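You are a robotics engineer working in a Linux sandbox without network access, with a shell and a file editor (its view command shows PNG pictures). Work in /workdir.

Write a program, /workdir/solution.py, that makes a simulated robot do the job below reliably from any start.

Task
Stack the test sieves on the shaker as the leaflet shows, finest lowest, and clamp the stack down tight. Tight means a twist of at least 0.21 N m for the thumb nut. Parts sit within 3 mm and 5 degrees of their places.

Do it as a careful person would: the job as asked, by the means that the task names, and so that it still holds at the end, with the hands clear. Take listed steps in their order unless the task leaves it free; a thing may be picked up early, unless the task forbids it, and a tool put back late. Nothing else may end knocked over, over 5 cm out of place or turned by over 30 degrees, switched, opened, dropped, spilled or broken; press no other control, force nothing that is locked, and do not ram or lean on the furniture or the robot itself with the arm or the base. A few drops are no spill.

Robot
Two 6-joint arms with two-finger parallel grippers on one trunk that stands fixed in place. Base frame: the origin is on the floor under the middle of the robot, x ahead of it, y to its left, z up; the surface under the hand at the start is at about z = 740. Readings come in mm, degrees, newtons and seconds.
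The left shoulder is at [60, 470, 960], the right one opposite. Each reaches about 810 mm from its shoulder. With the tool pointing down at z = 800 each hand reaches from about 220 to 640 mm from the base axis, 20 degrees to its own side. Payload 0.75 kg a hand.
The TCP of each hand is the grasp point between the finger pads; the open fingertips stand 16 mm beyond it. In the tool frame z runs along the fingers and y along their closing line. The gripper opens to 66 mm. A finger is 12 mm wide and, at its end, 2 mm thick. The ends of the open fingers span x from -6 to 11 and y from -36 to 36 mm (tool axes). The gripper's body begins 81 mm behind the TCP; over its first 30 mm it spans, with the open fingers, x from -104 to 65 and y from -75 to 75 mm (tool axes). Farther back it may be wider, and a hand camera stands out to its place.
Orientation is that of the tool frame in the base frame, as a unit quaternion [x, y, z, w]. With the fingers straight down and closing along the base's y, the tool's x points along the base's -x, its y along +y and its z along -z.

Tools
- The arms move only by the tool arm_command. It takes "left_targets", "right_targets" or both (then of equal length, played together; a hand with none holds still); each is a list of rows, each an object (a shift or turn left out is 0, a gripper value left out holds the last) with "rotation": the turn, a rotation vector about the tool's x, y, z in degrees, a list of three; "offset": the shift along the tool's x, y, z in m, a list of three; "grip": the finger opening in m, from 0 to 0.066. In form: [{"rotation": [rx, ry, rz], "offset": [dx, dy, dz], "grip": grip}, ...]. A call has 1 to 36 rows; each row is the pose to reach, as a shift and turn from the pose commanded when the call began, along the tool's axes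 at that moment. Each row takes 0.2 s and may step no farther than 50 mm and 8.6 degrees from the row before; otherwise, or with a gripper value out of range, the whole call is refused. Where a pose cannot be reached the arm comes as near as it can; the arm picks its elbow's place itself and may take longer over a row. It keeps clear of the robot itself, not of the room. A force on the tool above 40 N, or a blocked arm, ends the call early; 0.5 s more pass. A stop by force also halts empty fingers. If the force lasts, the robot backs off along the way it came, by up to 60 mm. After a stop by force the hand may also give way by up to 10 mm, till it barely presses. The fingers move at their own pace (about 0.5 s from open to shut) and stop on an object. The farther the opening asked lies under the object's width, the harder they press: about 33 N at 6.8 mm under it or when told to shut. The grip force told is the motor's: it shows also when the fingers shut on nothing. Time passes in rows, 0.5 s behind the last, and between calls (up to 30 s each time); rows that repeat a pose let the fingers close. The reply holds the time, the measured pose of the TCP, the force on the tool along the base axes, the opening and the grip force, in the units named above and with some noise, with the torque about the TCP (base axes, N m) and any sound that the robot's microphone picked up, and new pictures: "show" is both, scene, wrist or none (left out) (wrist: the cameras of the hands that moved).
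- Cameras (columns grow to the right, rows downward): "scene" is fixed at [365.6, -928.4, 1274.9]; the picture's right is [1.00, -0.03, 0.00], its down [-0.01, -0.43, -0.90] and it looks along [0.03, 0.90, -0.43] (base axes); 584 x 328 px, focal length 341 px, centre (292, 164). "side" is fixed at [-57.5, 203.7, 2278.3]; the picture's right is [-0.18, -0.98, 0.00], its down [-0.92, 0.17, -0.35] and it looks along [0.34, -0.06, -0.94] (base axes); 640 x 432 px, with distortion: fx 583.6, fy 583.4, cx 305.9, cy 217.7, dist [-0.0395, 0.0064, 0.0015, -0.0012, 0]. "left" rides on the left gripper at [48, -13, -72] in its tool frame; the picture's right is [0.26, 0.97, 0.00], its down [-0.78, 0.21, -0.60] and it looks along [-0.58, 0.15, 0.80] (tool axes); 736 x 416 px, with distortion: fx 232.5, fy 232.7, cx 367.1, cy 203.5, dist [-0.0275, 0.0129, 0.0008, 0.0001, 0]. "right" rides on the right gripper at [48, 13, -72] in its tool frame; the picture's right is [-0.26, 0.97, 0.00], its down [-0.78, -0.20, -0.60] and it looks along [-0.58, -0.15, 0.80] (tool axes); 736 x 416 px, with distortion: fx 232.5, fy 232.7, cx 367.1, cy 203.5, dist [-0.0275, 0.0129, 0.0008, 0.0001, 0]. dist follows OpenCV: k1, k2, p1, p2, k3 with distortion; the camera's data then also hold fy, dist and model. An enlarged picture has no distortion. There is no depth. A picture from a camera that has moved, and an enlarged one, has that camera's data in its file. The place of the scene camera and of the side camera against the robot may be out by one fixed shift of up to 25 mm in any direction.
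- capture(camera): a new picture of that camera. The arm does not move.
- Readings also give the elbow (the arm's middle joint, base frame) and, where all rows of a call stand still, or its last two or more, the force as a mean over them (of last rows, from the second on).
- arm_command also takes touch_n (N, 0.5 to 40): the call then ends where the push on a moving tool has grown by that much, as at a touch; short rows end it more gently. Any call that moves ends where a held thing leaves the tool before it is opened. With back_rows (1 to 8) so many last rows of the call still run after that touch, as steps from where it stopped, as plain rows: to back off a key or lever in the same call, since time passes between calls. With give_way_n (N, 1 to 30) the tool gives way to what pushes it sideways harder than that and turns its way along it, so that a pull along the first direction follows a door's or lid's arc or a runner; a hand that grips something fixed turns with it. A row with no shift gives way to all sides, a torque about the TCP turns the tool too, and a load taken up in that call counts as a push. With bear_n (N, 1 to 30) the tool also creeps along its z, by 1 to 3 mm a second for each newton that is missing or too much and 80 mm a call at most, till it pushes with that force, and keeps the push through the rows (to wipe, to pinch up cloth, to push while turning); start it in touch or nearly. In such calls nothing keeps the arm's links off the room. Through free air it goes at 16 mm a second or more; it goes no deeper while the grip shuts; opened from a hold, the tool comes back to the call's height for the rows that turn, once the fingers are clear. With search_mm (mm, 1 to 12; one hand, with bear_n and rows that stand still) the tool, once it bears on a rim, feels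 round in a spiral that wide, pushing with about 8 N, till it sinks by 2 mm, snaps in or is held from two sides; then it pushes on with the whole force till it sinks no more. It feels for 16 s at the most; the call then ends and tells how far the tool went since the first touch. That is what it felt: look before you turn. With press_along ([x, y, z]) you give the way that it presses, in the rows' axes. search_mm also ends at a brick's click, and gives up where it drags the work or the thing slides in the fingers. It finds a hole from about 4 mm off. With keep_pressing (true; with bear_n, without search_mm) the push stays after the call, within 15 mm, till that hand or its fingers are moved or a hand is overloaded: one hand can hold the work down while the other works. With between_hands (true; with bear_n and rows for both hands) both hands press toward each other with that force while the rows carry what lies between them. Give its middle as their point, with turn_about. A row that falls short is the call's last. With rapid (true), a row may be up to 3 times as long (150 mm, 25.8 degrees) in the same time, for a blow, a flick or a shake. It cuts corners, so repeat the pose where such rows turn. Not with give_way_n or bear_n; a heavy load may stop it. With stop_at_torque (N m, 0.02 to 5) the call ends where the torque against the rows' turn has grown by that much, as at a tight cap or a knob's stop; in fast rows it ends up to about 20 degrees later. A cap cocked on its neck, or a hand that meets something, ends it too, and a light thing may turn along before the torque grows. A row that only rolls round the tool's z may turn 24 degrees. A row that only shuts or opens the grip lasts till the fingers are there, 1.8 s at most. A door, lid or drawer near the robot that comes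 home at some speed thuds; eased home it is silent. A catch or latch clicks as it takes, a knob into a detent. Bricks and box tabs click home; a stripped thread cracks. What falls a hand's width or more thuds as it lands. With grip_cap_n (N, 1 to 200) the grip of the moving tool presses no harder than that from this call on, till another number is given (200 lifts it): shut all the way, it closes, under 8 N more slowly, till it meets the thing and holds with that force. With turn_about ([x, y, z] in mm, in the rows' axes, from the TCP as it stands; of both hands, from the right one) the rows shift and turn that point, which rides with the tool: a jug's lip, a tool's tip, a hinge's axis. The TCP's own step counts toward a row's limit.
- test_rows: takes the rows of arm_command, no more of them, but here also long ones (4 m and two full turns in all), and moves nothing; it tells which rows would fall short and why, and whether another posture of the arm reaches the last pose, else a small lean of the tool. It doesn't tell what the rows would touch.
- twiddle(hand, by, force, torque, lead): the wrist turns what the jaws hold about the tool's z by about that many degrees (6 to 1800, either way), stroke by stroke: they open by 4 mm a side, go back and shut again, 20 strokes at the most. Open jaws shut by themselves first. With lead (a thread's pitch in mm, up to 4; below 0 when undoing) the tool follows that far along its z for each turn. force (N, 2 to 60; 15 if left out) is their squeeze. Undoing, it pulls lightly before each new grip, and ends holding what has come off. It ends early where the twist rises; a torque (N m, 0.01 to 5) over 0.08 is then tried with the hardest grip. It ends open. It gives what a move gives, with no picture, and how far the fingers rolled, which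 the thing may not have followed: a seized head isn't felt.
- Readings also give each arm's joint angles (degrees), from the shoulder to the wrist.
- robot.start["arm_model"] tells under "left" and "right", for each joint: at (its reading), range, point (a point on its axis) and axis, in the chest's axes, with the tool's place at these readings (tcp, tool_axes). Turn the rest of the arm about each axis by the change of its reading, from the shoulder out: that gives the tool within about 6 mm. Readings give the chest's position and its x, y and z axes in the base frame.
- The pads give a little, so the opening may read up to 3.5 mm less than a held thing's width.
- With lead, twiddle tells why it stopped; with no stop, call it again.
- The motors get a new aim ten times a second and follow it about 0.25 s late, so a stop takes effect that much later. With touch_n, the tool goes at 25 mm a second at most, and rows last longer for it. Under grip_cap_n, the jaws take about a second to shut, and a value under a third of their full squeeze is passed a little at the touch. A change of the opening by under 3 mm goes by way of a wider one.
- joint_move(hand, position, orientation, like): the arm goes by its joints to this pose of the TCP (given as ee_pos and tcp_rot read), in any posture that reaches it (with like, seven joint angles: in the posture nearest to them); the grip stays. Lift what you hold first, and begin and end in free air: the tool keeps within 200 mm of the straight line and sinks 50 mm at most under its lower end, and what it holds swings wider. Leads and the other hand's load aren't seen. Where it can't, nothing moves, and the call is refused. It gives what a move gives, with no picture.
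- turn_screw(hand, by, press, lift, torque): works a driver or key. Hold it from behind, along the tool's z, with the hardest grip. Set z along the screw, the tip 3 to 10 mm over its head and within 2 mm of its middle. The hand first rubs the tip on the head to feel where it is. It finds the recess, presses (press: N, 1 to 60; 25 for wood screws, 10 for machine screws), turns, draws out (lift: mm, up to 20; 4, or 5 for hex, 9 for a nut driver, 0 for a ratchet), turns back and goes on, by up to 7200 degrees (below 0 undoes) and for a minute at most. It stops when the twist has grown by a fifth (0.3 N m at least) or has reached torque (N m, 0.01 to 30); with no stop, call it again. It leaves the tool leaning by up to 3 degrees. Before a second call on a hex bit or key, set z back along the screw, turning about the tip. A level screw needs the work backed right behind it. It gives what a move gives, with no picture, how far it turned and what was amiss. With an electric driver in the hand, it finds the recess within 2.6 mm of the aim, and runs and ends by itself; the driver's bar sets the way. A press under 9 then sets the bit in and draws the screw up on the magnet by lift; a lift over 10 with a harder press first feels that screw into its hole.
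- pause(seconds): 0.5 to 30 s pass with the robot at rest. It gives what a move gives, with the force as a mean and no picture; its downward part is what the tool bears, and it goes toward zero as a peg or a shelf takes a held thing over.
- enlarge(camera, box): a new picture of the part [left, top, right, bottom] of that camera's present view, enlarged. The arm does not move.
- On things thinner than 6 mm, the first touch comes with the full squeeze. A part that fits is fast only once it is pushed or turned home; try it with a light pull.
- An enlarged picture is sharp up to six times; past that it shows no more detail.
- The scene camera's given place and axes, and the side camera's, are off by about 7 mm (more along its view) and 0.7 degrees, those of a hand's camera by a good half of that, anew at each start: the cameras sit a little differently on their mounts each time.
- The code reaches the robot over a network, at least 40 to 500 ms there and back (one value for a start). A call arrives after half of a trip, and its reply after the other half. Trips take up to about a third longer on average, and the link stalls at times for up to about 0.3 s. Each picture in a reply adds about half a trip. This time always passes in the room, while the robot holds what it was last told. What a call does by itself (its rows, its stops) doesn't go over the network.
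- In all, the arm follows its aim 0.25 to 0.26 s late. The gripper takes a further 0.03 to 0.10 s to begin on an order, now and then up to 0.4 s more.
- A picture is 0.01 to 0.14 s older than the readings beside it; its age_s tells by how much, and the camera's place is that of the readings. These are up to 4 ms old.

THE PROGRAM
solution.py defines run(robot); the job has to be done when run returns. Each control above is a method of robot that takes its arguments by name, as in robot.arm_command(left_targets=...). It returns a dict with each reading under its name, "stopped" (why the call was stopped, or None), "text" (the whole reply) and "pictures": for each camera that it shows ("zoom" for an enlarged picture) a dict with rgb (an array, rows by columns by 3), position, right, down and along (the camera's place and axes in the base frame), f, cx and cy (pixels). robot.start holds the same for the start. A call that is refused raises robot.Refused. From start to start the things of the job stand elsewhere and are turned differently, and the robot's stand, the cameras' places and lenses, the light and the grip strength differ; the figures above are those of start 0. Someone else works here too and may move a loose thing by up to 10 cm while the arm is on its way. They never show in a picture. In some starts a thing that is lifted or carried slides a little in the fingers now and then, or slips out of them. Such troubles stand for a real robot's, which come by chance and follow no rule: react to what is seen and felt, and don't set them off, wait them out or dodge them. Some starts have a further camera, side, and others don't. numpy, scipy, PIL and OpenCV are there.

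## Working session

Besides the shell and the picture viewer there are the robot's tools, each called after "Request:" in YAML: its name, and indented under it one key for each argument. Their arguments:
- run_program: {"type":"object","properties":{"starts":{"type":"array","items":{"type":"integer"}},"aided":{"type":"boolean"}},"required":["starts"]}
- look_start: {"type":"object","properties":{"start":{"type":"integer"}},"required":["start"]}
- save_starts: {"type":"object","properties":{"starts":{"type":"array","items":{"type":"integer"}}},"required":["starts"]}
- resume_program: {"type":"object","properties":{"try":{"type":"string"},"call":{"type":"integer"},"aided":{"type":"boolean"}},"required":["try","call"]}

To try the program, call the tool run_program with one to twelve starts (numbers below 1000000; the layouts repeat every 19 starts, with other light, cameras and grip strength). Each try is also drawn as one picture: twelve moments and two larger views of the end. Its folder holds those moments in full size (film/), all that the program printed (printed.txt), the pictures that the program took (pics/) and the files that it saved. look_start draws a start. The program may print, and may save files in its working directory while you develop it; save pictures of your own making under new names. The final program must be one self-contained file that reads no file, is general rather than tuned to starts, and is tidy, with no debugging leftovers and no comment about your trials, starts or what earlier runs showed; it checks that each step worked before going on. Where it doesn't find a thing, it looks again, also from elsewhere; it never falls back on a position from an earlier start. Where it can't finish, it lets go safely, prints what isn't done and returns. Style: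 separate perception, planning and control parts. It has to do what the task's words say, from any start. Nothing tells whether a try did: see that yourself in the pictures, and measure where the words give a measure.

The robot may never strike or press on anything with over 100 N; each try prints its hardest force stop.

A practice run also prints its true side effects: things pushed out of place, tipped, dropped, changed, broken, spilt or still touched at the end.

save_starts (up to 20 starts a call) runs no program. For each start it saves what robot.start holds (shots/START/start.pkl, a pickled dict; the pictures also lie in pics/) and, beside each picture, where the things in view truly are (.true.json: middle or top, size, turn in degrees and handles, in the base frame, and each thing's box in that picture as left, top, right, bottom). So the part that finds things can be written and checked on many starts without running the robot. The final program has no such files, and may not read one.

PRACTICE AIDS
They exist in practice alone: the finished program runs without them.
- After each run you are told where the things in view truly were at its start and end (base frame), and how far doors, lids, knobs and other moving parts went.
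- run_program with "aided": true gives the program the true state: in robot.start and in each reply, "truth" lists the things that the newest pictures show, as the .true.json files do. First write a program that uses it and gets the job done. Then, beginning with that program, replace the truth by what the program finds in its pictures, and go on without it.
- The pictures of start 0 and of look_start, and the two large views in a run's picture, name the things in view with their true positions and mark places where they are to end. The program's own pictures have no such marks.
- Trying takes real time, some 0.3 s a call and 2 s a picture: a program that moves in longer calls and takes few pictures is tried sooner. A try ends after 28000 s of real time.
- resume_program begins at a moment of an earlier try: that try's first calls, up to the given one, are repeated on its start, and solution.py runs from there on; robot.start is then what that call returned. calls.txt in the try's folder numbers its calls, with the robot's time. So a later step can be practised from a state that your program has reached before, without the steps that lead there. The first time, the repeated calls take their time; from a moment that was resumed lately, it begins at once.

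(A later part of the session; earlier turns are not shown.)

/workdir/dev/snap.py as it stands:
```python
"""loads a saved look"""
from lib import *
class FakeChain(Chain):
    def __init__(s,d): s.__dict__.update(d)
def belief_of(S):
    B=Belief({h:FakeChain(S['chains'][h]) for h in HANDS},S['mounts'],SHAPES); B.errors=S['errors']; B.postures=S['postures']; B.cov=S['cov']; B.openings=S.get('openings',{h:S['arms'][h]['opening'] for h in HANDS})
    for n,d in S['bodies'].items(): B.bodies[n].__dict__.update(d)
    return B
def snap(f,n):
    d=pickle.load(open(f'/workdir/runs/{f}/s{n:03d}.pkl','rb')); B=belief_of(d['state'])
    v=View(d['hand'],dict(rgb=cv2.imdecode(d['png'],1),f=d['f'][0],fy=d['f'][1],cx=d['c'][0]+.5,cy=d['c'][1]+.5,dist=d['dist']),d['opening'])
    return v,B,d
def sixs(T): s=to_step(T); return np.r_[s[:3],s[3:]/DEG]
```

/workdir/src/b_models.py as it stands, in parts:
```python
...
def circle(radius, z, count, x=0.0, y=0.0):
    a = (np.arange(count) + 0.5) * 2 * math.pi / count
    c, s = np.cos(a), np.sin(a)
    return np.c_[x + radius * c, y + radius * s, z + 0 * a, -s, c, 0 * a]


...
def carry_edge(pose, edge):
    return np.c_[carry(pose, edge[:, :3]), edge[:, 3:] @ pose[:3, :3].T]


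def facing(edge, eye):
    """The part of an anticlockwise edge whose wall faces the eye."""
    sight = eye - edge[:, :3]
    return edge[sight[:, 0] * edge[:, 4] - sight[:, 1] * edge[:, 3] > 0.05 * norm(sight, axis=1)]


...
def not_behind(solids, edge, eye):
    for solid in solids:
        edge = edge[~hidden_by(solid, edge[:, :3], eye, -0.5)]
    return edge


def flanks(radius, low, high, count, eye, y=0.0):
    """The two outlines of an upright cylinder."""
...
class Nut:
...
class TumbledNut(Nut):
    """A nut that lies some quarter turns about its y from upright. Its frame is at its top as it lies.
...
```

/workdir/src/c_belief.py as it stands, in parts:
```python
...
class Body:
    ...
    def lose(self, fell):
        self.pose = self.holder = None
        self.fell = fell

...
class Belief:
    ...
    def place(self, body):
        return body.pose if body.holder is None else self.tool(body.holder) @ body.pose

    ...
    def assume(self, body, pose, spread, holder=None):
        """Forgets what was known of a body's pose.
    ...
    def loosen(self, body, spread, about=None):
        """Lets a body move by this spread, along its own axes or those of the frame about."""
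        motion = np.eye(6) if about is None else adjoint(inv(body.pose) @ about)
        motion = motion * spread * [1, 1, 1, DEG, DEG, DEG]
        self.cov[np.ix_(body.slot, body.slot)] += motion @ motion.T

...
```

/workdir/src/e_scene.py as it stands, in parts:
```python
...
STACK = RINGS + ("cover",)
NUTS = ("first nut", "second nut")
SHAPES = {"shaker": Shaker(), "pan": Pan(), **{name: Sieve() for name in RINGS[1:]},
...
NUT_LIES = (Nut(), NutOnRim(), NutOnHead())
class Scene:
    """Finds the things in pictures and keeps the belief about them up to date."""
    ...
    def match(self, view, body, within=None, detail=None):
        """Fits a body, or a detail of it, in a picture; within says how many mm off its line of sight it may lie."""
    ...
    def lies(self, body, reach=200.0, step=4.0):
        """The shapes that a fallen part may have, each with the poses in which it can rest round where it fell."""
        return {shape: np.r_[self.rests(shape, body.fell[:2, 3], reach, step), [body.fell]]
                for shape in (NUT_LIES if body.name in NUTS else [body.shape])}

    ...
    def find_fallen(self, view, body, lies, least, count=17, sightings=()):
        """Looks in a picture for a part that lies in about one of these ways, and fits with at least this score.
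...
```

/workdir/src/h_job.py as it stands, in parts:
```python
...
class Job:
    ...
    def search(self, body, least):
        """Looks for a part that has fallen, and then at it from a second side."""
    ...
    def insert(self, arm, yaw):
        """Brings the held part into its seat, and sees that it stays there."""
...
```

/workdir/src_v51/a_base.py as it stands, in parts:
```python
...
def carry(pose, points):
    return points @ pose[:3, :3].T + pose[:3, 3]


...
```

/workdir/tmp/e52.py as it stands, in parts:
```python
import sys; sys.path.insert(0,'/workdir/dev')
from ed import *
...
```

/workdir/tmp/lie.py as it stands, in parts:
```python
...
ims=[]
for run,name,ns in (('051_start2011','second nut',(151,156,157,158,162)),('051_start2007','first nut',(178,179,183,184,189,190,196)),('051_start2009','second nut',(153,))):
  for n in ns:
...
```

View /workdir/tmp/v.png

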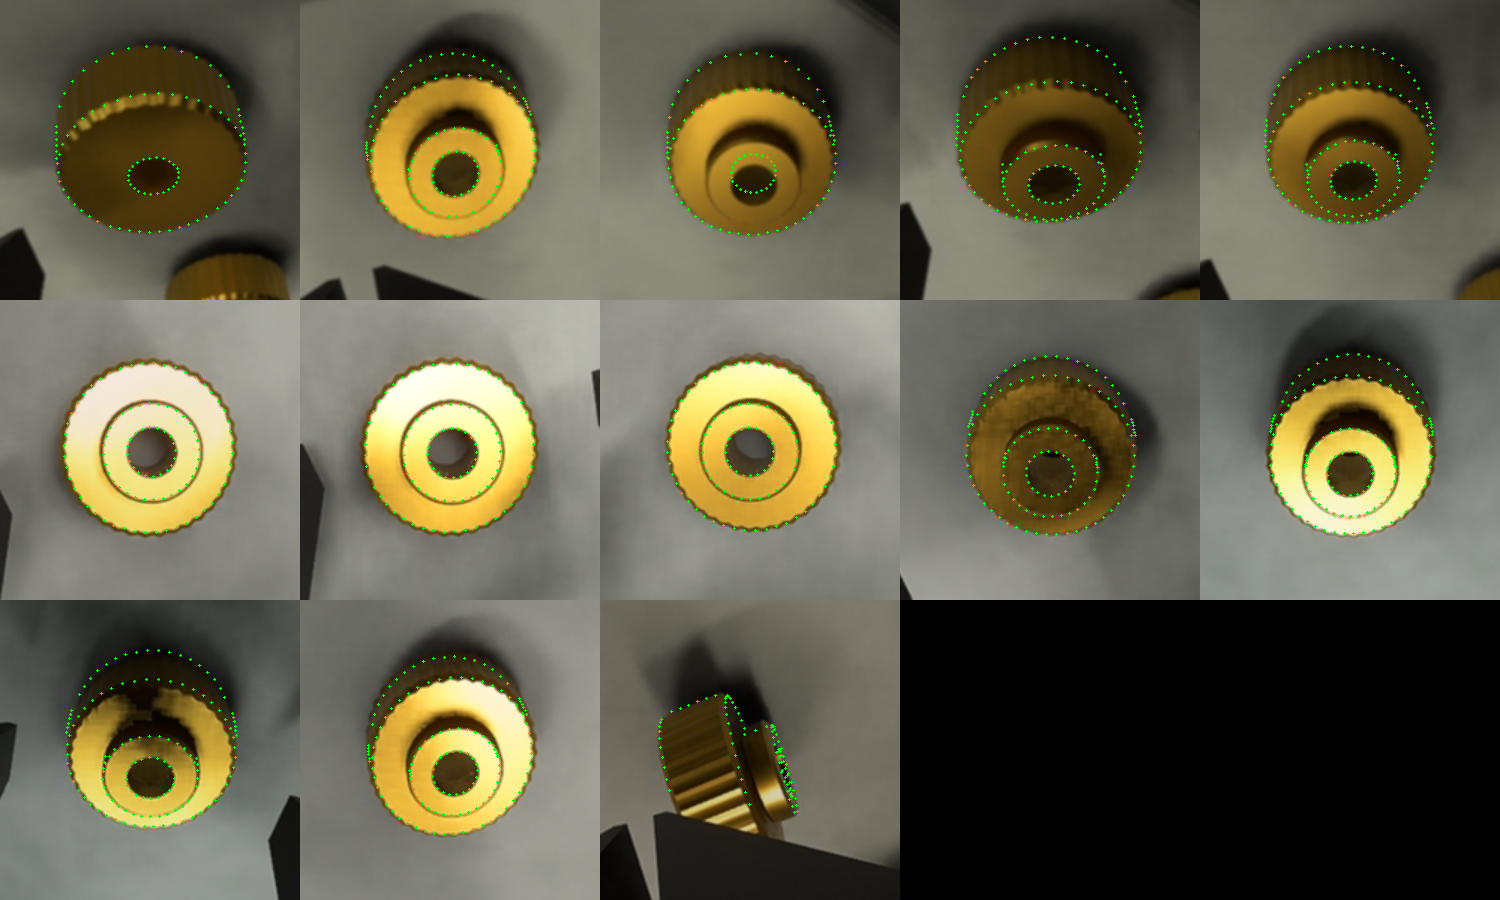

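```bash
cd /workdir; cat > tmp/lie2.py <<'E'
import sys,time; sys.path.insert(0,'/workdir/dev')
from snap import *
import itertools
D=[]
for run,name,ns in (('051_start2011','second nut',(156,157,158,162)),('051_start2007','first nut',(178,184,185,189,190,196)),('051_start2009','second nut',(153,))):
  for n in ns:
    v,B,d=snap(run,n); S=Scene(B); b=B.bodies[name]
    if b.holder: b.pose=B.place(b); B.assume(b,b.pose,(2,2,1,1,1,1))
    b.lose(b.pose); lies=S.lies(b,14,2); lies.pop(NUT_LIES[0]); S.find_fallen(v,b,lies,0.3,8); B.loosen(b,(1,1,2,2,2,1)); D.append((v,S,b))
P=dict(ru=15.6,zu=-12,rb=8.5,zb=-18,rt=15.6,zt=0,h=4.3,rf=16.25)
def edges(self, eye):
        frame = self.core @ inv(Nut.core)
        eye, (wheel, boss) = carry(inv(frame), eye), Nut.solids
        top, under, foot = circle(P['rt'], P['zt'], 48), circle(P['ru'], P['zu'], 48), circle(P['rb'], P['zb'], 32)
        found = [top if eye[2] > 0 else facing(top, eye),
                 not_behind([boss], under, eye) if eye[2] < -Nut.wheel else facing(under, eye),
                 flanks(P['rf'], 1 - Nut.wheel, -1, 6, eye),
                 not_behind([wheel], np.r_[foot if eye[2] < -Nut.height else facing(foot, eye),
                                           flanks(Nut.boss, -Nut.height, -Nut.wheel, 3, eye)], eye)]
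        for z in [0] * int(eye[2] > 0) + [-Nut.height] * int(eye[2] < -Nut.height):
            found.append(circle(P['h'], z, 20))
        return carry_edge(frame, np.vstack(found))
TumbledNut.edges=edges
def sc(): return np.array([S.match(v,b).score for v,S,b in D])
best=sc(); print(best,best.mean())
for rnd in range(2):
  for k,st in (('ru',.3),('zu',.5),('rb',.25),('rt',.3),('zt',.5),('h',.15),('rf',.25)):
    for sg in (-1,1):
        while True:
            P[k]+=sg*st; s=sc()
            if s.mean()>best.mean()+.001: best=s
            else: P[k]-=sg*st; break
  print(P,best,best.mean())
E
time python tmp/lie2.py
```

```text
[0.72 0.61 0.56 0.58 0.89 0.65 0.65 0.74 0.69 0.75 0.61] 0.6780297310472437
{'ru': 15.299999999999999, 'zu': -13.0, 'rb': 8.5, 'zb': -18, 'rt': 15.899999999999999, 'zt': 0.0, 'h': 4.3, 'rf': 16.5} [0.79 0.71 0.59 0.65 0.92 0.64 0.69 0.83 0.79 0.85 0.71] 0.7429614234984804
{'ru': 15.299999999999999, 'zu': -13.0, 'rb': 8.5, 'zb': -18, 'rt': 15.899999999999999, 'zt': 0.0, 'h': 4.3, 'rf': 16.5} [0.79 0.71 0.59 0.65 0.92 0.64 0.69 0.83 0.79 0.85 0.71] 0.7429614234984804
real	0m39.899s
user	0m41.245s
sys	0m0.176s
```

```bash
cd /workdir; cat > tmp/lie3.py <<'E'
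import sys,re,glob; sys.path.insert(0,'/workdir/dev')
from snap import *
low=[];allsc=[]
for f in sorted(glob.glob('runs/04[4-7]_start*/log.txt')+glob.glob('runs/051_start*/log.txt')):
    run=f.split('/')[1]
    if run[-4:] in ('2007','2009','2011'): continue
    n=None; picking=None
    for l in open(f):
        m=re.search(r'look (\d+)',l)
        if m: n=int(m[1])
        m=re.search(r' pick (\w+ nut)',l)
        if m: picking=m[1]; k=0
        m=re.search(r'track (\w+ nut) (\w+) sup (\S+) sh (\S+) sc (\S+)',l)
        if m and picking==m[1]:
            k+=1
            if k<=2:
                allsc.append(float(m[5]))
                if float(m[5])<.68 and m[2]=='OK': low.append((run,n,m[1],float(m[5])))
print(len(allsc),np.percentile(allsc,[1,5,10,25,50,90]),len(low))
import pickle; pickle.dump(low,open('tmp/low.pkl','wb'))
E
python tmp/lie3.py; for s in 2002 2003; do grep -E "MOVE|FALLEN|TROUBLE|MISTURN" runs/051_start$s/log.txt | cut -c1-130 | grep -B2 -A2 -E "TROUBLE|MISTURN blue"; echo; done
```

```text
189 [0.61 0.67 0.7  0.74 0.77 0.81] 9
[18 39s] MOVE pan  left twist 90 lean 0 spin 270 turn -90 cost 1.5 None 0.1s
[51 93s] TROUBLE Stopped('something holds up the left arm')
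[61 107s] MOVE pan  left twist 90 lean 0 spin 210 turn -30 cost 1.5 None 0.2s
[85 143s] MOVE purple label left twist 90 lean -10 spin 321 turn -156 cost 1.7 None 0.0s
[111 190s]  MISTURN purple True 2.4 looks 1
[113 196s] MOVE blue label left twist -90 lean 0 spin 430 turn 110 cost 1.4 None 0.0s
[140 240s]  MISTURN blue True -1.0 looks 1
[140 240s] MOVE green label right twist -90 lean 42 spin 449 turn 47 cost 4.9 None 0.0s
[170 291s]  MISTURN green True -0.4 looks 1

[16 30s] MOVE pan  left twist -90 lean 0 spin 90 turn 90 cost 1.7 None 0.2s
[47 82s] MOVE purple label right twist -90 lean 35 spin 476 turn 4 cost 5.0 None 0.1s
[50 86s] TROUBLE Trouble('the purple is not where it was')
[54 93s] MOVE purple label right twist 90 lean 42 spin 611 turn 5 cost 5.4 None 0.1s
[63 101s] TROUBLE Trouble('a pose is out of reach')
[73 110s] MOVE purple label right twist -90 lean -35 spin 613 turn 3 cost 5.5 None 0.0s
[83 124s] TROUBLE Trouble('a pose is out of reach')
[93 134s] MOVE purple label right twist -90 lean 42 spin 105 turn -0 cost 5.8 None 0.0s
[120 168s]  MISTURN purple True 4.0 looks 1
--
[160 232s]  MISTURN purple False -0.0 looks 4
[167 250s] MOVE blue label left twist -90 lean -10 spin 467 turn 89 cost 1.5 None 0.0s
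[191 285s]  MISTURN blue True -43.0 looks 1
[191 285s] MOVE blue label left twist 90 lean -35 spin 92 turn 43 cost 6.1 None 0.1s
[230 337s]  MISTURN blue True 45.5 looks 3
[230 337s] MOVE blue label left twist -90 lean -10 spin 196 turn -136 cost 4.5 [305.78 402.27] 3.2s
[252 377s] MOVE blue label left twist -90 lean -10 spin 105 turn 91 cost 1.5 None 0.0s
[283 423s]  MISTURN blue False -0.0 looks 4
[286 432s] MOVE green label right twist -90 lean 28 spin 487 turn 9 cost 4.0 None 0.0s
[311 462s]  MISTURN green True 0.5 looks 1
```

```bash
cd /workdir; wc -l src/*; grep -n "class TumbledNut" -A75 src/b_models.py
```

```text
   132 src/a_base.py
   327 src/b_models.py
   162 src/c_belief.py
   159 src/d_vision.py
   350 src/e_scene.py
   491 src/f_plan.py
   218 src/g_control.py
   663 src/h_job.py
  2502 total
141:class TumbledNut(Nut):
142-    """A nut that lies some quarter turns about its y from upright. Its frame is at its top as it lies.
143-
144-    core is the frame in the middle of its wheel, and righted its shape a quarter turn nearer to upright.
145-    """
146-    leans = (-45, 45, 0, 25, -25)
147-
148-    def edges(self, eye):
149-        frame = self.core @ inv(Nut.core)
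150-        eye, (wheel, boss) = carry(inv(frame), eye), Nut.solids
151-        top, under, foot = circle(15.6, 0, 48), circle(15.6, -Nut.wheel, 48), circle(Nut.boss, -Nut.height, 32)
152-        found = [top if eye[2] > 0 else facing(top, eye),
153-                 not_behind([boss], under, eye) if eye[2] < -Nut.wheel else facing(under, eye),
154-                 flanks(self.radius + 0.25, 1 - Nut.wheel, -1, 6, eye),
155-                 not_behind([wheel], np.r_[foot if eye[2] < -Nut.height else facing(foot, eye),
156-                                           flanks(Nut.boss, -Nut.height, -Nut.wheel, 3, eye)], eye)]
157-        for z in [0] * int(eye[2] > 0) + [-Nut.height] * int(eye[2] < -Nut.height):
158-            found.append(circle(self.hole, z, 20))
159-        return carry_edge(frame, np.vstack(found))
160-
161-
162-class NutOnRim(TumbledNut):
163-    height, period, pinch = 32.0, 2 * math.pi, (0, 0, -18.0)
164-    core, righted = shift(z=-16) @ turn_y(math.pi / 2), Nut()
165-    solids = [block((-12, -16, -height), (6, 16, 0))]
166-    stencil = carry_edge(core, np.r_[circle(15.6, 6, 48)[12:36], circle(15.6, -6, 48)[12:36],
167-                                     line((0, 16, -5), (0, 16, 5), 4), line((0, -16, -5), (0, -16, 5), 4)])
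168-    hull, pitches = carry(core, circle(16, 0, 24)[:, :3]), (0,)
169-
170-
171-class NutOnHead(TumbledNut):
172-    pinch = (0, 0, -10.0)
173-    core, righted = shift(z=-12) @ turn_y(math.pi), NutOnRim()
174-    solids = [prism(Nut.radius, -Nut.height, -6), prism(Nut.boss, -6, 0)]
175-    stencil = np.r_[circle(Nut.radius - 0.5, -6, 60), circle(Nut.boss, 0, 24)]
176-    hull = circle(Nut.radius, -Nut.height, 20)[:, :3]
177-
178-
179-class Shaker:
180-    """Its frame lies in the middle of the deck."""
181-    radius, height, deck = 110.0, 45.5, (49.5, 94.6)
182-    ring, span, post, shoulder, stud, tip = 6.5, 78.0, 7.5, 172.0, 4.0, 198.0
183-    period, doubt = math.pi, 0.25
184-    solids = [block((-72, -107, -height), (72, 107, -2)),
185-              prism(post, 0, shoulder, span, 10), prism(post, 0, shoulder, -span, 10),
186-              prism(stud, shoulder, tip, span, 10), prism(stud, shoulder, tip, -span, 10),
187-              block((-12, -135, -height), (12, 135, -37))]
188-    stencil = np.r_[outline(*deck, 0, 3), circle(36, ring, 60), circle(40, ring, 60)]
189-
190-    def edges(self, eye):
191-        flat = np.r_[outline(*self.deck, 0, 7), circle(36, self.ring, 32), circle(40, self.ring, 32)]
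192-        found = [not_behind(self.solids[1:], flat, eye)]
193-        for y in (-self.span, self.span):
194-            found += [flanks(self.post, 6, self.shoulder - 2, 22, eye, y), circle(self.post - 0.2, self.shoulder, 14, 0, y),
195-                      flanks(self.stud - 0.3, self.shoulder + 4, self.tip - 2, 6, eye, y)]
196-        return np.vstack(found)
197-
198-
199-class Stud:
200-    """The threaded end of one of the shaker's posts, in the shaker's frame."""
201-    radius, period, doubt = 40.0, math.pi, 0.15
202-
203-    def __init__(self, y):
204-        self.y = y
205-
206-    def edges(self, eye):
207-        return flanks(Shaker.stud - 0.3, Shaker.shoulder + 2, Shaker.tip - 1.5, 36, eye, self.y)
208-
209-
210-class Fingers:
211-    """The two fingers in the tool frame."""
212-    tip, near, far, thickness = 14.0, 8.2, -1.7, 2.09
213-    pinch = shift((near + far) / 2, 0, tip - 5)
214-    radius, period, doubt = 33.0, 2 * math.pi, 0.1
215-
216-    def __init__(self, opening):
```

```bash
cd /workdir; cat src/h_job.py
```

```text
# --------------------------------------------------------------------- job

class Job:
    STATIONS = [("left", 440, 110, 10), ("left", 335, 110, 0), ("left", 335, 480, 0), ("left", 440, 480, 10),
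                ("right", 335, -290, 0), ("right", 440, -290, 10), ("right", 335, -110, 0), ("right", 410, -110, 10),
                ("left", 440, 300, 10), ("left", 335, 300, 0), ("right", 440, -470, 10), ("right", 335, -470, 0)]
    ROUNDS = [(-15, 0), (15, 16), (-40, 8)]
    SIDE = {"left": 1, "right": -1}
    ASIDE = [(0, 0), (0, 0), (0, 0), (-1, 0.6), (1, 0.6), (0, -1.2)]
    MISTURNS, DRIFTS, TIGHT = (3.3, 3.6, 4.0, 4.5), (2.2, 2.4, 2.6), 0.21

    def __init__(self, robot):
        start = robot.start
        self.robot = robot
        self.belief = Belief({hand: Chain(start["arm_model"][hand], start["chest position"]) for hand in HANDS},
                             {hand: inv(read_tool(start, hand)) @ read_camera(start["pictures"][hand]) for hand in HANDS}, SHAPES)
        self.bodies, self.scene, self.planner = self.belief.bodies, Scene(self.belief), Planner(self.belief)
        self.shaker = self.bodies["shaker"]
        self.arms = {hand: Arm(robot, hand, self.belief) for hand in HANDS}
        self.eyes = Eyes(robot, self.arms)
        self.parked, self.twists, self.studs, self.rake_rest = set(), {}, {}, None

    # Moving

    def go(self, hand, goal, opening=None):
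        """Takes one hand to a pose by a free way, after getting the other out of the way."""
        for other in set(HANDS) - {hand} - self.parked:
            self.park(other)
        self.parked.discard(hand)
        self.travel(self.arms[hand], goal, opening)

    def travel(self, arm, goal, opening=None):
        if not arm.aim_known:
            arm.reset_aim()
        with self.planner.minding(OTHER[arm.hand]):
            path = self.planner.route(arm.hand, goal, max(opening or 0, arm.opening))
        arm.follow(path, grip=opening)

    def park(self, hand):
        self.travel(self.arms[hand], shift(320, 430 * self.SIDE[hand], 1080) @ tool_down(0))
        self.parked.add(hand)

    # Looking

    def tour(self, stations):
        """Yields pictures of the table, taken from one station after another."""
        for (swing, farther), (hand, x, y, lean) in itertools.product(self.ROUNDS, stations):
            pose = shift(x, y, 1060 - lean) @ tool_down(self.SIDE[hand] * swing * DEG, (lean + farther) * DEG)
            if self.planner.cost(hand, pose, 4, rises=(0,)) < math.inf:
                self.go(hand, pose, 4)
                yield self.eyes.picture(hand, Eyes.AHEAD)

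    def face(self, target, distances, eyes=()):
        """Brings a hand to where it sees a point, from another side than these eyes; returns that hand, if one can."""
        def dislike(eye):
            return sum(max(0, 12 - abs(wrap(bearing(eye - target) - bearing(other - target), math.pi)) / (5 * DEG)) for other in eyes)

        options = {hand: self.planner.viewpoint(hand, target, 4, 18 * DEG, distances, dislike) for hand in HANDS}
        hand = min(HANDS, key=lambda hand: options[hand][0] + (hand in self.parked))
        if options[hand][1] is not None:
            self.go(hand, options[hand][1], 4)
            return hand

    def views_of(self, x, y):
        """Yields pictures of a place: one of what stands there, if that is tall, and then from the stations near by."""
        top = self.scene.relief(circle(30, 0, 24, x, y)[:, :2]).max()
        if top > TABLE_Z + 80 and (hand := self.face(np.array([x, y, top]), (220, 300, 160))):
            yield self.eyes.picture(hand, Eyes.AHEAD)
        yield from self.tour(sorted(self.STATIONS, key=lambda at: math.hypot(at[1] + 6 * at[3] - x, at[2] - y))[:4])

    def search(self, body, least):
        """Looks for a part that has fallen, and then at it from a second side."""
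        if body.pose is not None or body.fell is None:
            return
        lies = self.scene.lies(body)
        for view in self.views_of(*body.fell[:2, 3]):
            self.scene.track(view, self.shaker, 0.8, 0.2)
            if self.scene.find_fallen(view, body, lies, least, sightings=body.sightings):
                body.sightings.append(body.pose[:3, 3])
                self.inspect(body, [self.belief.camera(view.hand)[:3, 3]])
                return

    def survey(self, wanted):
        """Looks over the table until these things are found."""
        for body in wanted:
            self.search(body, 0.63)
        views = self.tour(self.STATIONS)
        while any(body.pose is None for body in wanted) and (view := next(views, None)):
            self.scene.sweep(view)
            self.read_labels(view)
            if self.shaker.pose is not None:
                self.planner.fence()
        for body in wanted:
            self.search(body, 0.53)
            if body.pose is None:
                raise Trouble(f"the {body.name} is not to be seen")

    def read_labels(self, view):
        for name in RINGS[1:]:
            body = self.bodies[name]
            if body.pose is not None and not (body.label_known or body.placed or body.holder) and self.scene.shown(view, body) > 0.8:
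                self.scene.read_label(view, body)

    def inspect(self, body, eyes=()):
        """Takes a close look at a part, from another side than these eyes; returns the picture."""
        if hand := self.face(body.pose[:3, 3], (160, 220, 300), eyes):
            view = self.eyes.on(hand, body)
            if body.placed:
                self.scene.track(view, self.shaker, 0.7, 0.04)
            self.find_again(view, body)
            return view

    def find_labels(self, body):
        """Looks at a sieve from up to four sides, to find its labels."""
        eyes = []
        while body.name in RINGS[1:] and not body.label_known and len(eyes) < 4 and (view := self.inspect(body, eyes)):
            eyes.append(self.belief.camera(view.hand)[:3, 3])
            self.scene.read_label(view, body)

    def misturn(self, body):
        """Looks how far a stacked sieve's labels are turned from the shaker's front and back."""
        body.label_known = False
        self.find_labels(body)
        return abs(wrap(heading(body.pose) - heading(self.shaker.pose), math.pi)) * body.label_known

    def watcher(self, arm, angle):
        """Brings the other hand to where it sees this one's load from the side, and returns it.

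        It looks at about this angle to the holder's own view.
        """
        other, target = self.arms[OTHER[arm.hand]], self.belief.place(arm.load)[:3, 3]
        across = (turn_z(heading(arm.tool()) + angle))[:3, 1]
        with self.planner.minding(arm.hand):
            _, tool = self.planner.viewpoint(other.hand, target, 66, 55 * DEG, (260, 330, 400),
                                             lambda eye: 4 * abs((eye - target) @ across / norm(eye - target)))
        if tool is None:
            raise Trouble(f"no view of the {arm.load.name} from the side")
        self.parked.discard(other.hand)
        self.travel(other, tool, 66)
        return other

    def find_again(self, view, body):
        """Tracks a part that should stand on the table, or gives it up for lost."""
        if body.name in NUTS and self.scene.find_lie(view, body):
            raise Trouble(f"the {body.name} lies otherwise than it seemed")
        if not self.scene.track(view, body, 0.65):
            body.miss()
            if body.fell is None:
                self.scene.sweep(self.eyes.picture(view.hand))
            raise Trouble(f"the {body.name} is not where it was")

    def holds(self, arm, view):
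        return arm.opening > arm.load.shape.width - 5 and self.scene.track_load(view, arm.load)

    def check_load(self, arm, view):
        if not self.holds(arm, view):
            raise Trouble(f"the {arm.load.name} is not in the hand")

    def track_stack(self, view):
        placed = sorted((body for body in self.belief.known() if body.placed), key=lambda body: body.pose[2, 3])
        for body in [self.shaker] + placed[-3 if self.bodies["yoke"].placed else -2:]:
            self.scene.track(view, body, 0.7, 0.04 if body is self.shaker else 0.12)
        for y in (-Shaker.span, Shaker.span) if self.bodies["cover"].placed else ():
            self.scene.track(view, self.shaker, 0.7, 0.15, Stud(y))

    # Picking and placing

    def come_down(self, arm, goal, opening, look, spot=Fingers.pinch[:3, 3], heights=(45, 17)):
        """Brings the tool down to goal(), looking from two heights on the way; spot is the point that matters."""
        high, low = (shift(z=height) for height in heights)
        self.go(arm.hand, high @ goal(), opening)
        look()
        arm.dock(low @ goal(), spot, 0)
        look()
        arm.settle(low @ goal(), spot, 1.5, 3, 1.5 * DEG, 3)
        arm.sink(-arm.miss(goal(), spot)[2])

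    def approach(self, body, grip, aside=np.zeros(3)):
        """Brings the open fingers round a part; a hook sets in aside from the part's middle."""
        arm, spin = self.arms[grip.hand], grip.spin - heading(body.pose)
        self.come_down(arm, lambda: shift(*aside) @ grip.spun(heading(body.pose) + spin).tool(body.pose), grip.shape.opening,
                       lambda: self.find_again(self.eyes.on(arm.hand, body), body))

    def hold(self, arm, body, pose, doubt):
        """Notes that the fingers have closed on a part, which is now about at pose."""
        arm.load, body.placed, body.fell = body, False, None
        self.belief.assume(body, inv(arm.tool()) @ pose, doubt * body.shape.play * np.array((1.2, 1.2, 0.8, 1.5, 1.5, 0.7)), arm.hand)

    def pick(self, body, grip, aside=np.zeros(3)):
        arm = self.arms[grip.hand]
        self.approach(body, grip, aside)
        arm.grip(0)
        drawn = aside * (1, 1, 0) + (grip.shape.pinch[0] - body.shape.pinch[0]) * toward(grip.spin)
        self.hold(arm, body, shift(*drawn) @ body.pose, 1 + norm(drawn) / 15)
        arm.lift(22)
        self.check_load(arm, self.eyes.on(arm.hand, body))
        body.sightings, body.misses = [], []

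    def release(self, arm, rest, spread):
        """Opens the fingers and lifts them off the part, which should stay at rest."""
        body = arm.load
        arm.grip(body.shape.opening)
        arm.load = None
        self.belief.assume(body, rest, spread)
        arm.lift(30)
        return self.scene.track(self.eyes.on(arm.hand, body), body, 0.65)

    def leave(self, arm):
        """Lets go of a part that stands on the table."""
        body, now = arm.load, self.belief.place(arm.load)
        if not self.release(arm, upright(*now[:2, 3], TABLE_Z + body.shape.height, heading(now)), (2, 2, 0.1, 0.1, 0.1, 1)):
            body.lose(now)

    def set_down(self, arm, spot):
        body = arm.load
        self.go(arm.hand, shift(z=25) @ spot @ inv(body.pose))
        self.check_load(arm, self.eyes.on(arm.hand, body))
        arm.dock(shift(z=8) @ spot @ inv(body.pose), body.pose[:3, 3], 0)
        arm.sink(min(self.belief.place(body)[2, 3] - spot[2, 3] + 2.5, 18))
        if self.belief.place(body)[2, 3] > spot[2, 3] + 4.5:
            self.planner.occupied.append(spot[:2, 3])
            raise Trouble(f"something lies under the {body.name}")
        self.leave(arm)

    def recover(self):
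        """Gets both hands empty."""
        for arm in self.arms.values():
            body = arm.load
            if not arm.aim_known and arm.shut:
                arm.reset_aim()
            if body and not self.holds(arm, self.eyes.on(arm.hand, body)):
                body.lose(self.belief.place(body))
                arm.load = None
            if arm.load and self.rake_rest:
                self.lay_rake_down(arm)
            elif arm.load:
                arm.lift(body.shape.entry + 10)
                self.set_down(arm, self.planner.resting_place(arm.hand, body))
            elif arm.shut:
                arm.grip(min(arm.opening + 18, 66))
                arm.lift(30)
        self.rake_rest = None

    def seat(self, body, yaw=0.0):
        """Where a part belongs, a nut before it is turned down; yaw counts from the shaker's x."""
        if body.name in NUTS:
            return self.shaker.pose @ upright(0, self.studs[body.name], Shaker.tip + Nut.height - Nut.entry, yaw)
        order = STACK + ("yoke",)
        below = [self.bodies[name] for name in order[:order.index(body.name)]]
        height = Shaker.ring + sum(part.shape.pitch for part in below + [body])
        off = np.zeros(2)
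        if below and body.name in STACK:
            off = (inv(self.shaker.pose) @ below[-1].pose)[:2, 3]
            off *= max(0, 1 - 0.4 / (norm(off) + 1e-9))
        return self.shaker.pose @ upright(*off, height, yaw)

    def look_at_load(self, arm, watcher):
        view = self.eyes.on(arm.hand, arm.load)
        self.check_load(arm, view)
        self.track_stack(view)
        if watcher:
            view = self.eyes.on(watcher.hand, arm.load)
            self.track_stack(view)
            self.scene.track(view, arm.load, 0.7)

    def line_up(self, arm, watcher, goal):
        """Brings the held part to goal(), looking and correcting, and tells whether it got there."""
        body = arm.load
        for _ in range(5):
            self.look_at_load(arm, watcher)
            tool, spot = goal() @ inv(body.pose), carry(body.pose, np.array([0, 0, -body.shape.height]))
            if arm.chain.room(self.belief.posture_for(arm.hand, tool)) < 0:
                raise Trouble(f"the {body.name} does not reach its place as it lies in the fingers")
            close = arm.near(tool, spot, 2.5, 4, 2 * DEG)
            if not arm.near(tool, spot, 5, 8, 4 * DEG):
                arm.dock(shift(z=2) @ tool, spot, 0)
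            elif arm.settle(tool, spot, 0.65, 1.8, 1.0 * DEG) and close:
                break
        return arm.near(tool, spot, 2.5, 4, 2 * DEG)

    def jolt(self):
        """Notes that the stacked rings may be pushed about: each has some play in the one below."""
        for count, name in enumerate(STACK, 1):
            if self.bodies[name].placed:
                self.belief.loosen(self.bodies[name], (0.2 * count, 0.2 * count, 0, 0, 0, 0))

    def lower(self, arm, goal):
        """Lowers the held part, first only a little way in, and tells whether it got down into its seat."""
        body = arm.load

        def height():
            return self.belief.place(body)[2, 3] - goal[2, 3]

        if body.name in STACK:
            self.jolt()
        arm.sink(height() - body.shape.entry + 3.5)
        if height() > body.shape.entry - 1.7 and body.name not in STACK:
            arm.feel_down()
        for push, enough in body.shape.pushes:
            if height() > body.shape.entry - 1.2:
                break
            if height() + push > 1.5:
                arm.sink(height() + push)
            if height() < enough:
                return True
        arm.lift(goal[2, 3] + body.shape.entry + 9 - (self.belief.tool(arm.hand, arm.plan) @ body.pose)[2, 3])
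< truncated lines 307-331 >
...tempt > 1:
                watcher = self.watcher(arm, (attempt + 1) * 90 * DEG)
            if self.line_up(arm, watcher, lambda: shift(*aside) @ goal(entry + 2.5)) and self.lower(arm, goal(0)):
                break
        else:
            self.planner.shun(arm.hand, arm.tool())
            raise Trouble(f"the {body.name} does not go in")
        if body.name in STACK[1:]:
            self.centre(arm, goal(0))
        if not (self.release(arm, goal(0), body.shape.settling) and self.sits(body, goal(0))):
            self.planner.shun(arm.hand, arm.tool())
            body.lose(body.pose)
            raise Trouble(f"the {body.name} does not sit in its place")

    def sits(self, body, seat):
        """Tells whether a part has been seen to lie in its seat, and if so notes it as placed."""
        off, shape = inv(seat) @ body.pose, body.shape
        askew = shape.radius * abs(wrap(heading(off), shape.period)) if shape.period else 0
        if max(norm(off[:2, 3]), askew) < 5 and abs(off[2, 3]) < 1.8 and off[2, 3] + shape.radius * math.sin(tilt(off)) < 3.4:
            self.belief.assume(body, seat @ upright(*off[:2, 3], 0, heading(off)), (0.25, 0.25, 0.1, 0.1, 0.1, 0.3))
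            body.placed, body.fell = True, None
        return body.placed

    def turn_up(self, nut):
        """Brings a nut that lies on its head or its rim a step nearer to lying upright."""
        move, shape = self.planner.righting(nut)
        if not move.grip:
            return self.fetch(nut)
        self.belief.respin(nut, move.turn)
        self.pick(nut, move.grip)
        self.belief.reframe(nut, nut.shape.core @ inv(shape.core))
        nut.shape = shape
        self.set_down(self.arms[move.grip.hand], move.spot)

    def take(self, body, seat):
        """Gets a part into a hand with one of the grips that work at its seat, by way of stopovers if need be.

        Returns the arm, and the part's heading when it is there.
        """
        for _ in range(7):
            self.survey([body])
            if isinstance(body.shape, TumbledNut):
                self.turn_up(body)
                continue
            self.find_labels(body)
            move = self.planner.move(body, seat, self.planner.seat_grips(body, seat))
            if not move:
                self.fetch(body)
                continue
            arm, yaw = self.arms[move.grip.hand], heading(body.pose) + move.turn
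            self.pick(body, move.grip)
            if move.spot is None:
                return arm, yaw
            self.set_down(arm, move.spot @ turn_z(yaw))
        raise Trouble(f"the {body.name} does not get to its place")

    def stack(self, body):
        """Puts a part in its place, and a sieve once more if its labels do not face as in the leaflet.

        A yoke or nut that has slipped into its place is left there.
        """
        for limit in self.MISTURNS:
            body.unseat()
            self.survey([body])
            seat = self.seat(body, 90 * DEG if body.name == "yoke" else 0)
            if body.name not in STACK and not isinstance(body.shape, TumbledNut) and self.sits(body, seat):
                return
            arm, yaw = self.take(body, seat)
            self.insert(arm, yaw - heading(self.shaker.pose))
            if self.misturn(body) < limit * DEG:
                return

    def unstack(self, body):
        """Takes the top part off the shaker, with a grip that stays clear of the part below, and puts it on the table."""
        body.unseat()
        if body.fell is not None:
            self.survey([body])
            grips = self.planner.seat_grips(body, body.pose)
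            if not grips:
                body.miss()
                raise Trouble(f"the {body.name} cannot be taken off")
            self.pick(body, grips[0][1], np.array([0, 0, 2.0]))
            self.recover()

    def drift(self):
        """Looks from both sides how far the top of the stack stands off the shaker's axis."""
        cover, sieve = self.bodies["cover"], self.bodies[RINGS[-1]]
        self.belief.loosen(cover, (2.5, 2.5, 0, 0, 0, 0))
        self.belief.loosen(sieve, (2.5, 2.5, 0, 0, 0, 0))
        for hand in HANDS:
            _, tool = self.planner.viewpoint(hand, cover.pose[:3, 3], 66, 55 * DEG, (210, 260, 330), lambda eye: 0)
            if tool is not None:
                self.go(hand, tool, 66)
                self.track_stack(self.eyes.on(hand, cover, self.bodies["yoke"]))
        under = upright(*cover.pose[:2, 3], sieve.pose[2, 3], heading(sieve.pose))
        self.belief.assume(sieve, under, (0.6, 0.6, 0.1, 0.1, 0.1, 0.3))
        return norm((inv(self.shaker.pose) @ cover.pose)[:2, 3])

    # Fetching from behind the shaker

    def move_away(self, body):
        """Takes a part to a free place at the front, and tells whether an ordinary grip could."""
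        move = self.planner.removal(body)
        if move:
            yaw = heading(body.pose) + move.turn
            self.pick(body, move.grip)
            self.set_down(self.arms[move.grip.hand], move.spot @ turn_z(yaw))
        return bool(move)

    def hook_out(self, body):
        """Takes a far ring to a free place near by, and tells whether a finger could hook it."""
        grip, aside = self.planner.hooking(body) if body.name in RINGS else (None, None)
        if grip:
            body.label_known = False
            self.pick(body, grip, aside)
            self.set_down(self.arms[grip.hand], self.planner.resting_place(grip.hand, body))
        return bool(grip)

    def pivot(self, arm, angle, lean):
        """Swings the held yoke between the fingers, about its tip, which rests on the table."""
        yoke, tool = arm.load, self.belief.tool(arm.hand, arm.plan)
        arc = Rake.arc(tool, tool @ yoke.pose, angle, lean)
        arm.follow([self.belief.posture_for(arm.hand, pose) for pose in arc[1:]], 12.0)
        yoke.pose = inv(arc[-1]) @ Rake.stood(tool @ yoke.pose, angle)
        self.belief.loosen(yoke, (2, 0.5, 2, 1.5, 3, 1), Fingers.pinch)

    def take_rake(self, yoke):
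        """Takes the yoke by one end with a light grip, stands it up and then holds it fast."""
        grip = self.planner.rake_grip(yoke)
        arm, lean = self.arms[grip.hand], Rake.raised_lean - grip.lean
        self.belief.respin(yoke, grip.spin - heading(yoke.pose))
        self.approach(yoke, grip)
        self.rake_rest = yoke.pose, lean
        try:
            arm.grip(0, grip_cap_n=Rake.light_grip)
            self.hold(arm, yoke, yoke.pose, 1)
            self.pivot(arm, Rake.raised, lean)
        finally:
            arm.grip(0, grip_cap_n=200)
        arm.lift(22)
        self.check_load(arm, self.eyes.on(arm.hand, yoke))
        return arm

    def lay_rake_down(self, arm):
        yoke, (rest, lean) = arm.load, self.rake_rest
        self.go(arm.hand, shift(z=25) @ Rake.stood(rest, Rake.raised) @ inv(yoke.pose))
        arm.lift(-25)
        self.pivot(arm, -Rake.raised, -lean)
        self.rake_rest = None
        self.leave(arm)

    def rake_out(self, body):
        """Draws a part out from behind the shaker with the yoke, pull by pull."""
        yoke = self.bodies["yoke"]
        self.survey([yoke, body])
        arm = self.take_rake(yoke)

        def look():
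            view = self.eyes.on(arm.hand, yoke, body)
            self.check_load(arm, view)
            if self.scene.shown(view, body) > 0.6:
                self.find_again(view, body)

        for _ in range(8):
            angles, way = self.planner.raking(yoke, body)
            self.come_down(arm, lambda: Rake.behind(body, *angles) @ inv(yoke.pose), None, look,
                           carry(yoke.pose, Rake.tip), (36, 22))
            arm.slide(way * (1 + Rake.slack / norm(way)), 8.0)
            arm.slide(-way * Rake.slack / norm(way) + (0, 0, 24), 12.0)
            self.belief.assume(body, shift(*way) @ body.pose, (18, 18, 0.1, 0.1, 0.1, 1))
            body.label_known = False
            look()
            if self.planner.handy(body, 1.5 * Planner.ROOMY):
                break
        self.lay_rake_down(arm)
        self.inspect(body)

    def fetch(self, body):
        """Brings a part that is hard to reach nearer, in the plainest way that will do."""
        for _ in range(3):
            self.survey([body])
            if self.move_away(body) or self.hook_out(body):
                return
            if body.name == "yoke" or self.bodies["yoke"].placed:
                break
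            self.rake_out(body)
        body.miss()
        raise Trouble(f"the {body.name} does not come within reach")

    def prepare(self, body, *means):
        """Uses the first of these means that works on a part that the stack, or the yoke on it, would cut off."""
        def step():
            self.survey([body])
            return self.planner.handy(body) or any(way(body) for way in means)

        with suppress(Trouble):
            self.persist(step, tries=4)

    # Screwing

    def gap_under(self, arm, nut):
        """Looks how far a nut on its stud still is above the yoke."""
        self.belief.loosen(nut, (0, 0, 1.2, 0, 0, 0))
        view = self.eyes.on(arm.hand, nut)
        self.track_stack(view)
        return (inv(self.shaker.pose) @ nut.pose)[2, 3] - Nut.height - Shaker.shoulder - Yoke.height

    def swing(self, arm, nut, grips, press=0.0, **options):
        """Takes the hand round a nut's axis through these grips."""
        arm.follow([self.belief.posture_for(arm.hand, shift(z=-press) @ grip.tool(nut.pose)) for grip in grips],
                   swing=8 * DEG, **options)

    def stroke(self, arm, nut, sweep, press):
        """Grips the nut, turns it on and goes back; tells whether it turned freely all the way."""
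        arm.settle(sweep[0].tool(nut.pose), Fingers.pinch[:3, 3], 2.5, 2.5, 2 * DEG, 2)
        arm.grip(0)
        try:
            self.swing(arm, nut, sweep[1:], press, stop_at_torque=0.3)
        except Stopped:
            arm.grip(Nut.opening)
            arm.reset_aim()
            spin = heading(arm.tool() @ turn_y(math.pi))
            self.swing(arm, nut, [grip for grip in sweep[::-1] if grip.spin > spin] or sweep[:1])
            return False
        arm.grip(Nut.opening)
        nut.pose = shift(z=-Nut.lead * (sweep[0].spin - sweep[-1].spin) / (2 * math.pi)) @ nut.pose
        self.swing(arm, nut, sweep[-2::-1])
        return True

    def tighten(self, arm, nut, sweep):
        """Turns the nut on in small steps, and tells what twist it bore beyond the joints' friction."""
        start = max(1, len(sweep) // 2 - 3)
        self.swing(arm, nut, sweep[1:start + 1])
        friction, twists = arm.wrench[5], [0.0]
        arm.grip(0)
        for spin in np.arange(sweep[start].spin, max(sweep[-1].spin, sweep[start].spin - 55 * DEG), -3 * DEG)[1:]:
            self.swing(arm, nut, [sweep[0].spun(spin)])
            twists.append(arm.wrench[5] - friction)
            if min(twists[-2:]) > 2 * self.TIGHT:
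                break
        arm.grip(Nut.opening)
        self.swing(arm, nut, [grip for grip in sweep[::-1] if grip.spin > spin])
        return sorted(twists)[-2]

    def screw(self, nut):
        """Runs a nut down its stud, stroke by stroke, tightens it and tells what twist it bore.

        A twist that is only a little over the one asked for has to be felt twice.
        """
        sweep = self.planner.sweep(nut)
        arm, twists = self.arms[sweep[0].hand], [0.0]
        self.go(arm.hand, shift(z=25) @ sweep[0].tool(nut.pose), Nut.opening)
        gap = self.gap_under(arm, nut)
        arm.dock(sweep[0].tool(nut.pose), Fingers.pinch[:3, 3], 0)
        for _ in range(24):
            strokes = math.ceil(min(1.2, max(gap, 0.1) / Nut.lead) * 2 * math.pi / (sweep[0].spin - sweep[-1].spin))
            free = all(self.stroke(arm, nut, sweep, 2.0 if gap > 5 else 0.0) for _ in range(strokes))
            before, gap = gap, self.gap_under(arm, nut)
            if gap < 1.5 and (not free or gap > before - 0.15):
                twists.append(self.tighten(arm, nut, sweep))
                if twists[-1] > 1.45 * self.TIGHT or min(twists[-2:]) > 1.15 * self.TIGHT:
                    arm.lift(35)
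                    return twists[-1]
                if len(twists) > 6:
                    break
        raise Trouble(f"the {nut.name} does not get tight")

    # The whole job

    def persist(self, step, *arguments, tries=10):
        """Does a step, and after trouble clears up and does it again."""
        for tries_left in reversed(range(tries)):
            try:
                self.recover()
                return step(*arguments)
            except (Trouble, self.robot.Refused, np.linalg.LinAlgError) as trouble:
                if not tries_left:
                    raise Trouble(str(trouble)) from trouble
                print(f"Trying again: {trouble}.")

    def begin(self):
        for hand in HANDS:
            self.scene.track_fingers(self.eyes.lenses[hand])
        self.persist(self.survey, self.bodies.values(), tries=2)
        for name in STACK + NUTS:
            self.prepare(self.bodies[name], self.move_away, self.hook_out)

    def build(self):
        for name in STACK:
            self.persist(self.stack, self.bodies[name])

    def bridge(self):
        """Puts the yoke on. If the stack then leans, takes the yoke off again and sets the cover anew."""
        cover, yoke = self.bodies["cover"], self.bodies["yoke"]
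        for name in NUTS:
            self.prepare(self.bodies[name], self.fetch)
        self.persist(self.stack, yoke)
        for limit in self.DRIFTS:
            if self.persist(self.drift) < limit:
                return
            self.persist(self.unstack, yoke)
            self.persist(self.stack, cover)
            self.persist(self.stack, yoke)

    def clamp(self):
        nuts = sorted((self.bodies[name] for name in NUTS), key=lambda nut: 0 if nut.pose is None else nut.pose[1, 3])
        self.studs = {nuts[0].name: -Shaker.span, nuts[1].name: Shaker.span}
        for nut in nuts:
            self.persist(self.stack, nut)
            self.twists[nut.name] = self.persist(self.screw, nut, tries=5)

    def undone(self):
        return ([f"{name} not in place" for name in STACK + ("yoke",) + NUTS if not self.bodies[name].placed]
                + [f"{name} not tight" for name in NUTS if name not in self.twists])

    def run(self):
        try:
            self.begin()
            self.build()
            self.bridge()
            self.clamp()
            print("The sieves are stacked and clamped; the nuts bore {:.2f} and {:.2f} N m.".format(*self.twists.values()))
        except Trouble as trouble:
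            print(f"Not finished: {trouble}. Left: {', '.join(self.undone())}.")
        for hand in HANDS:
            try:
                self.persist(self.park, hand, tries=3)
            except Trouble as trouble:
                print(f"The {hand} hand is not clear: {trouble}.")


def run(robot):
    Job(robot).run()
```

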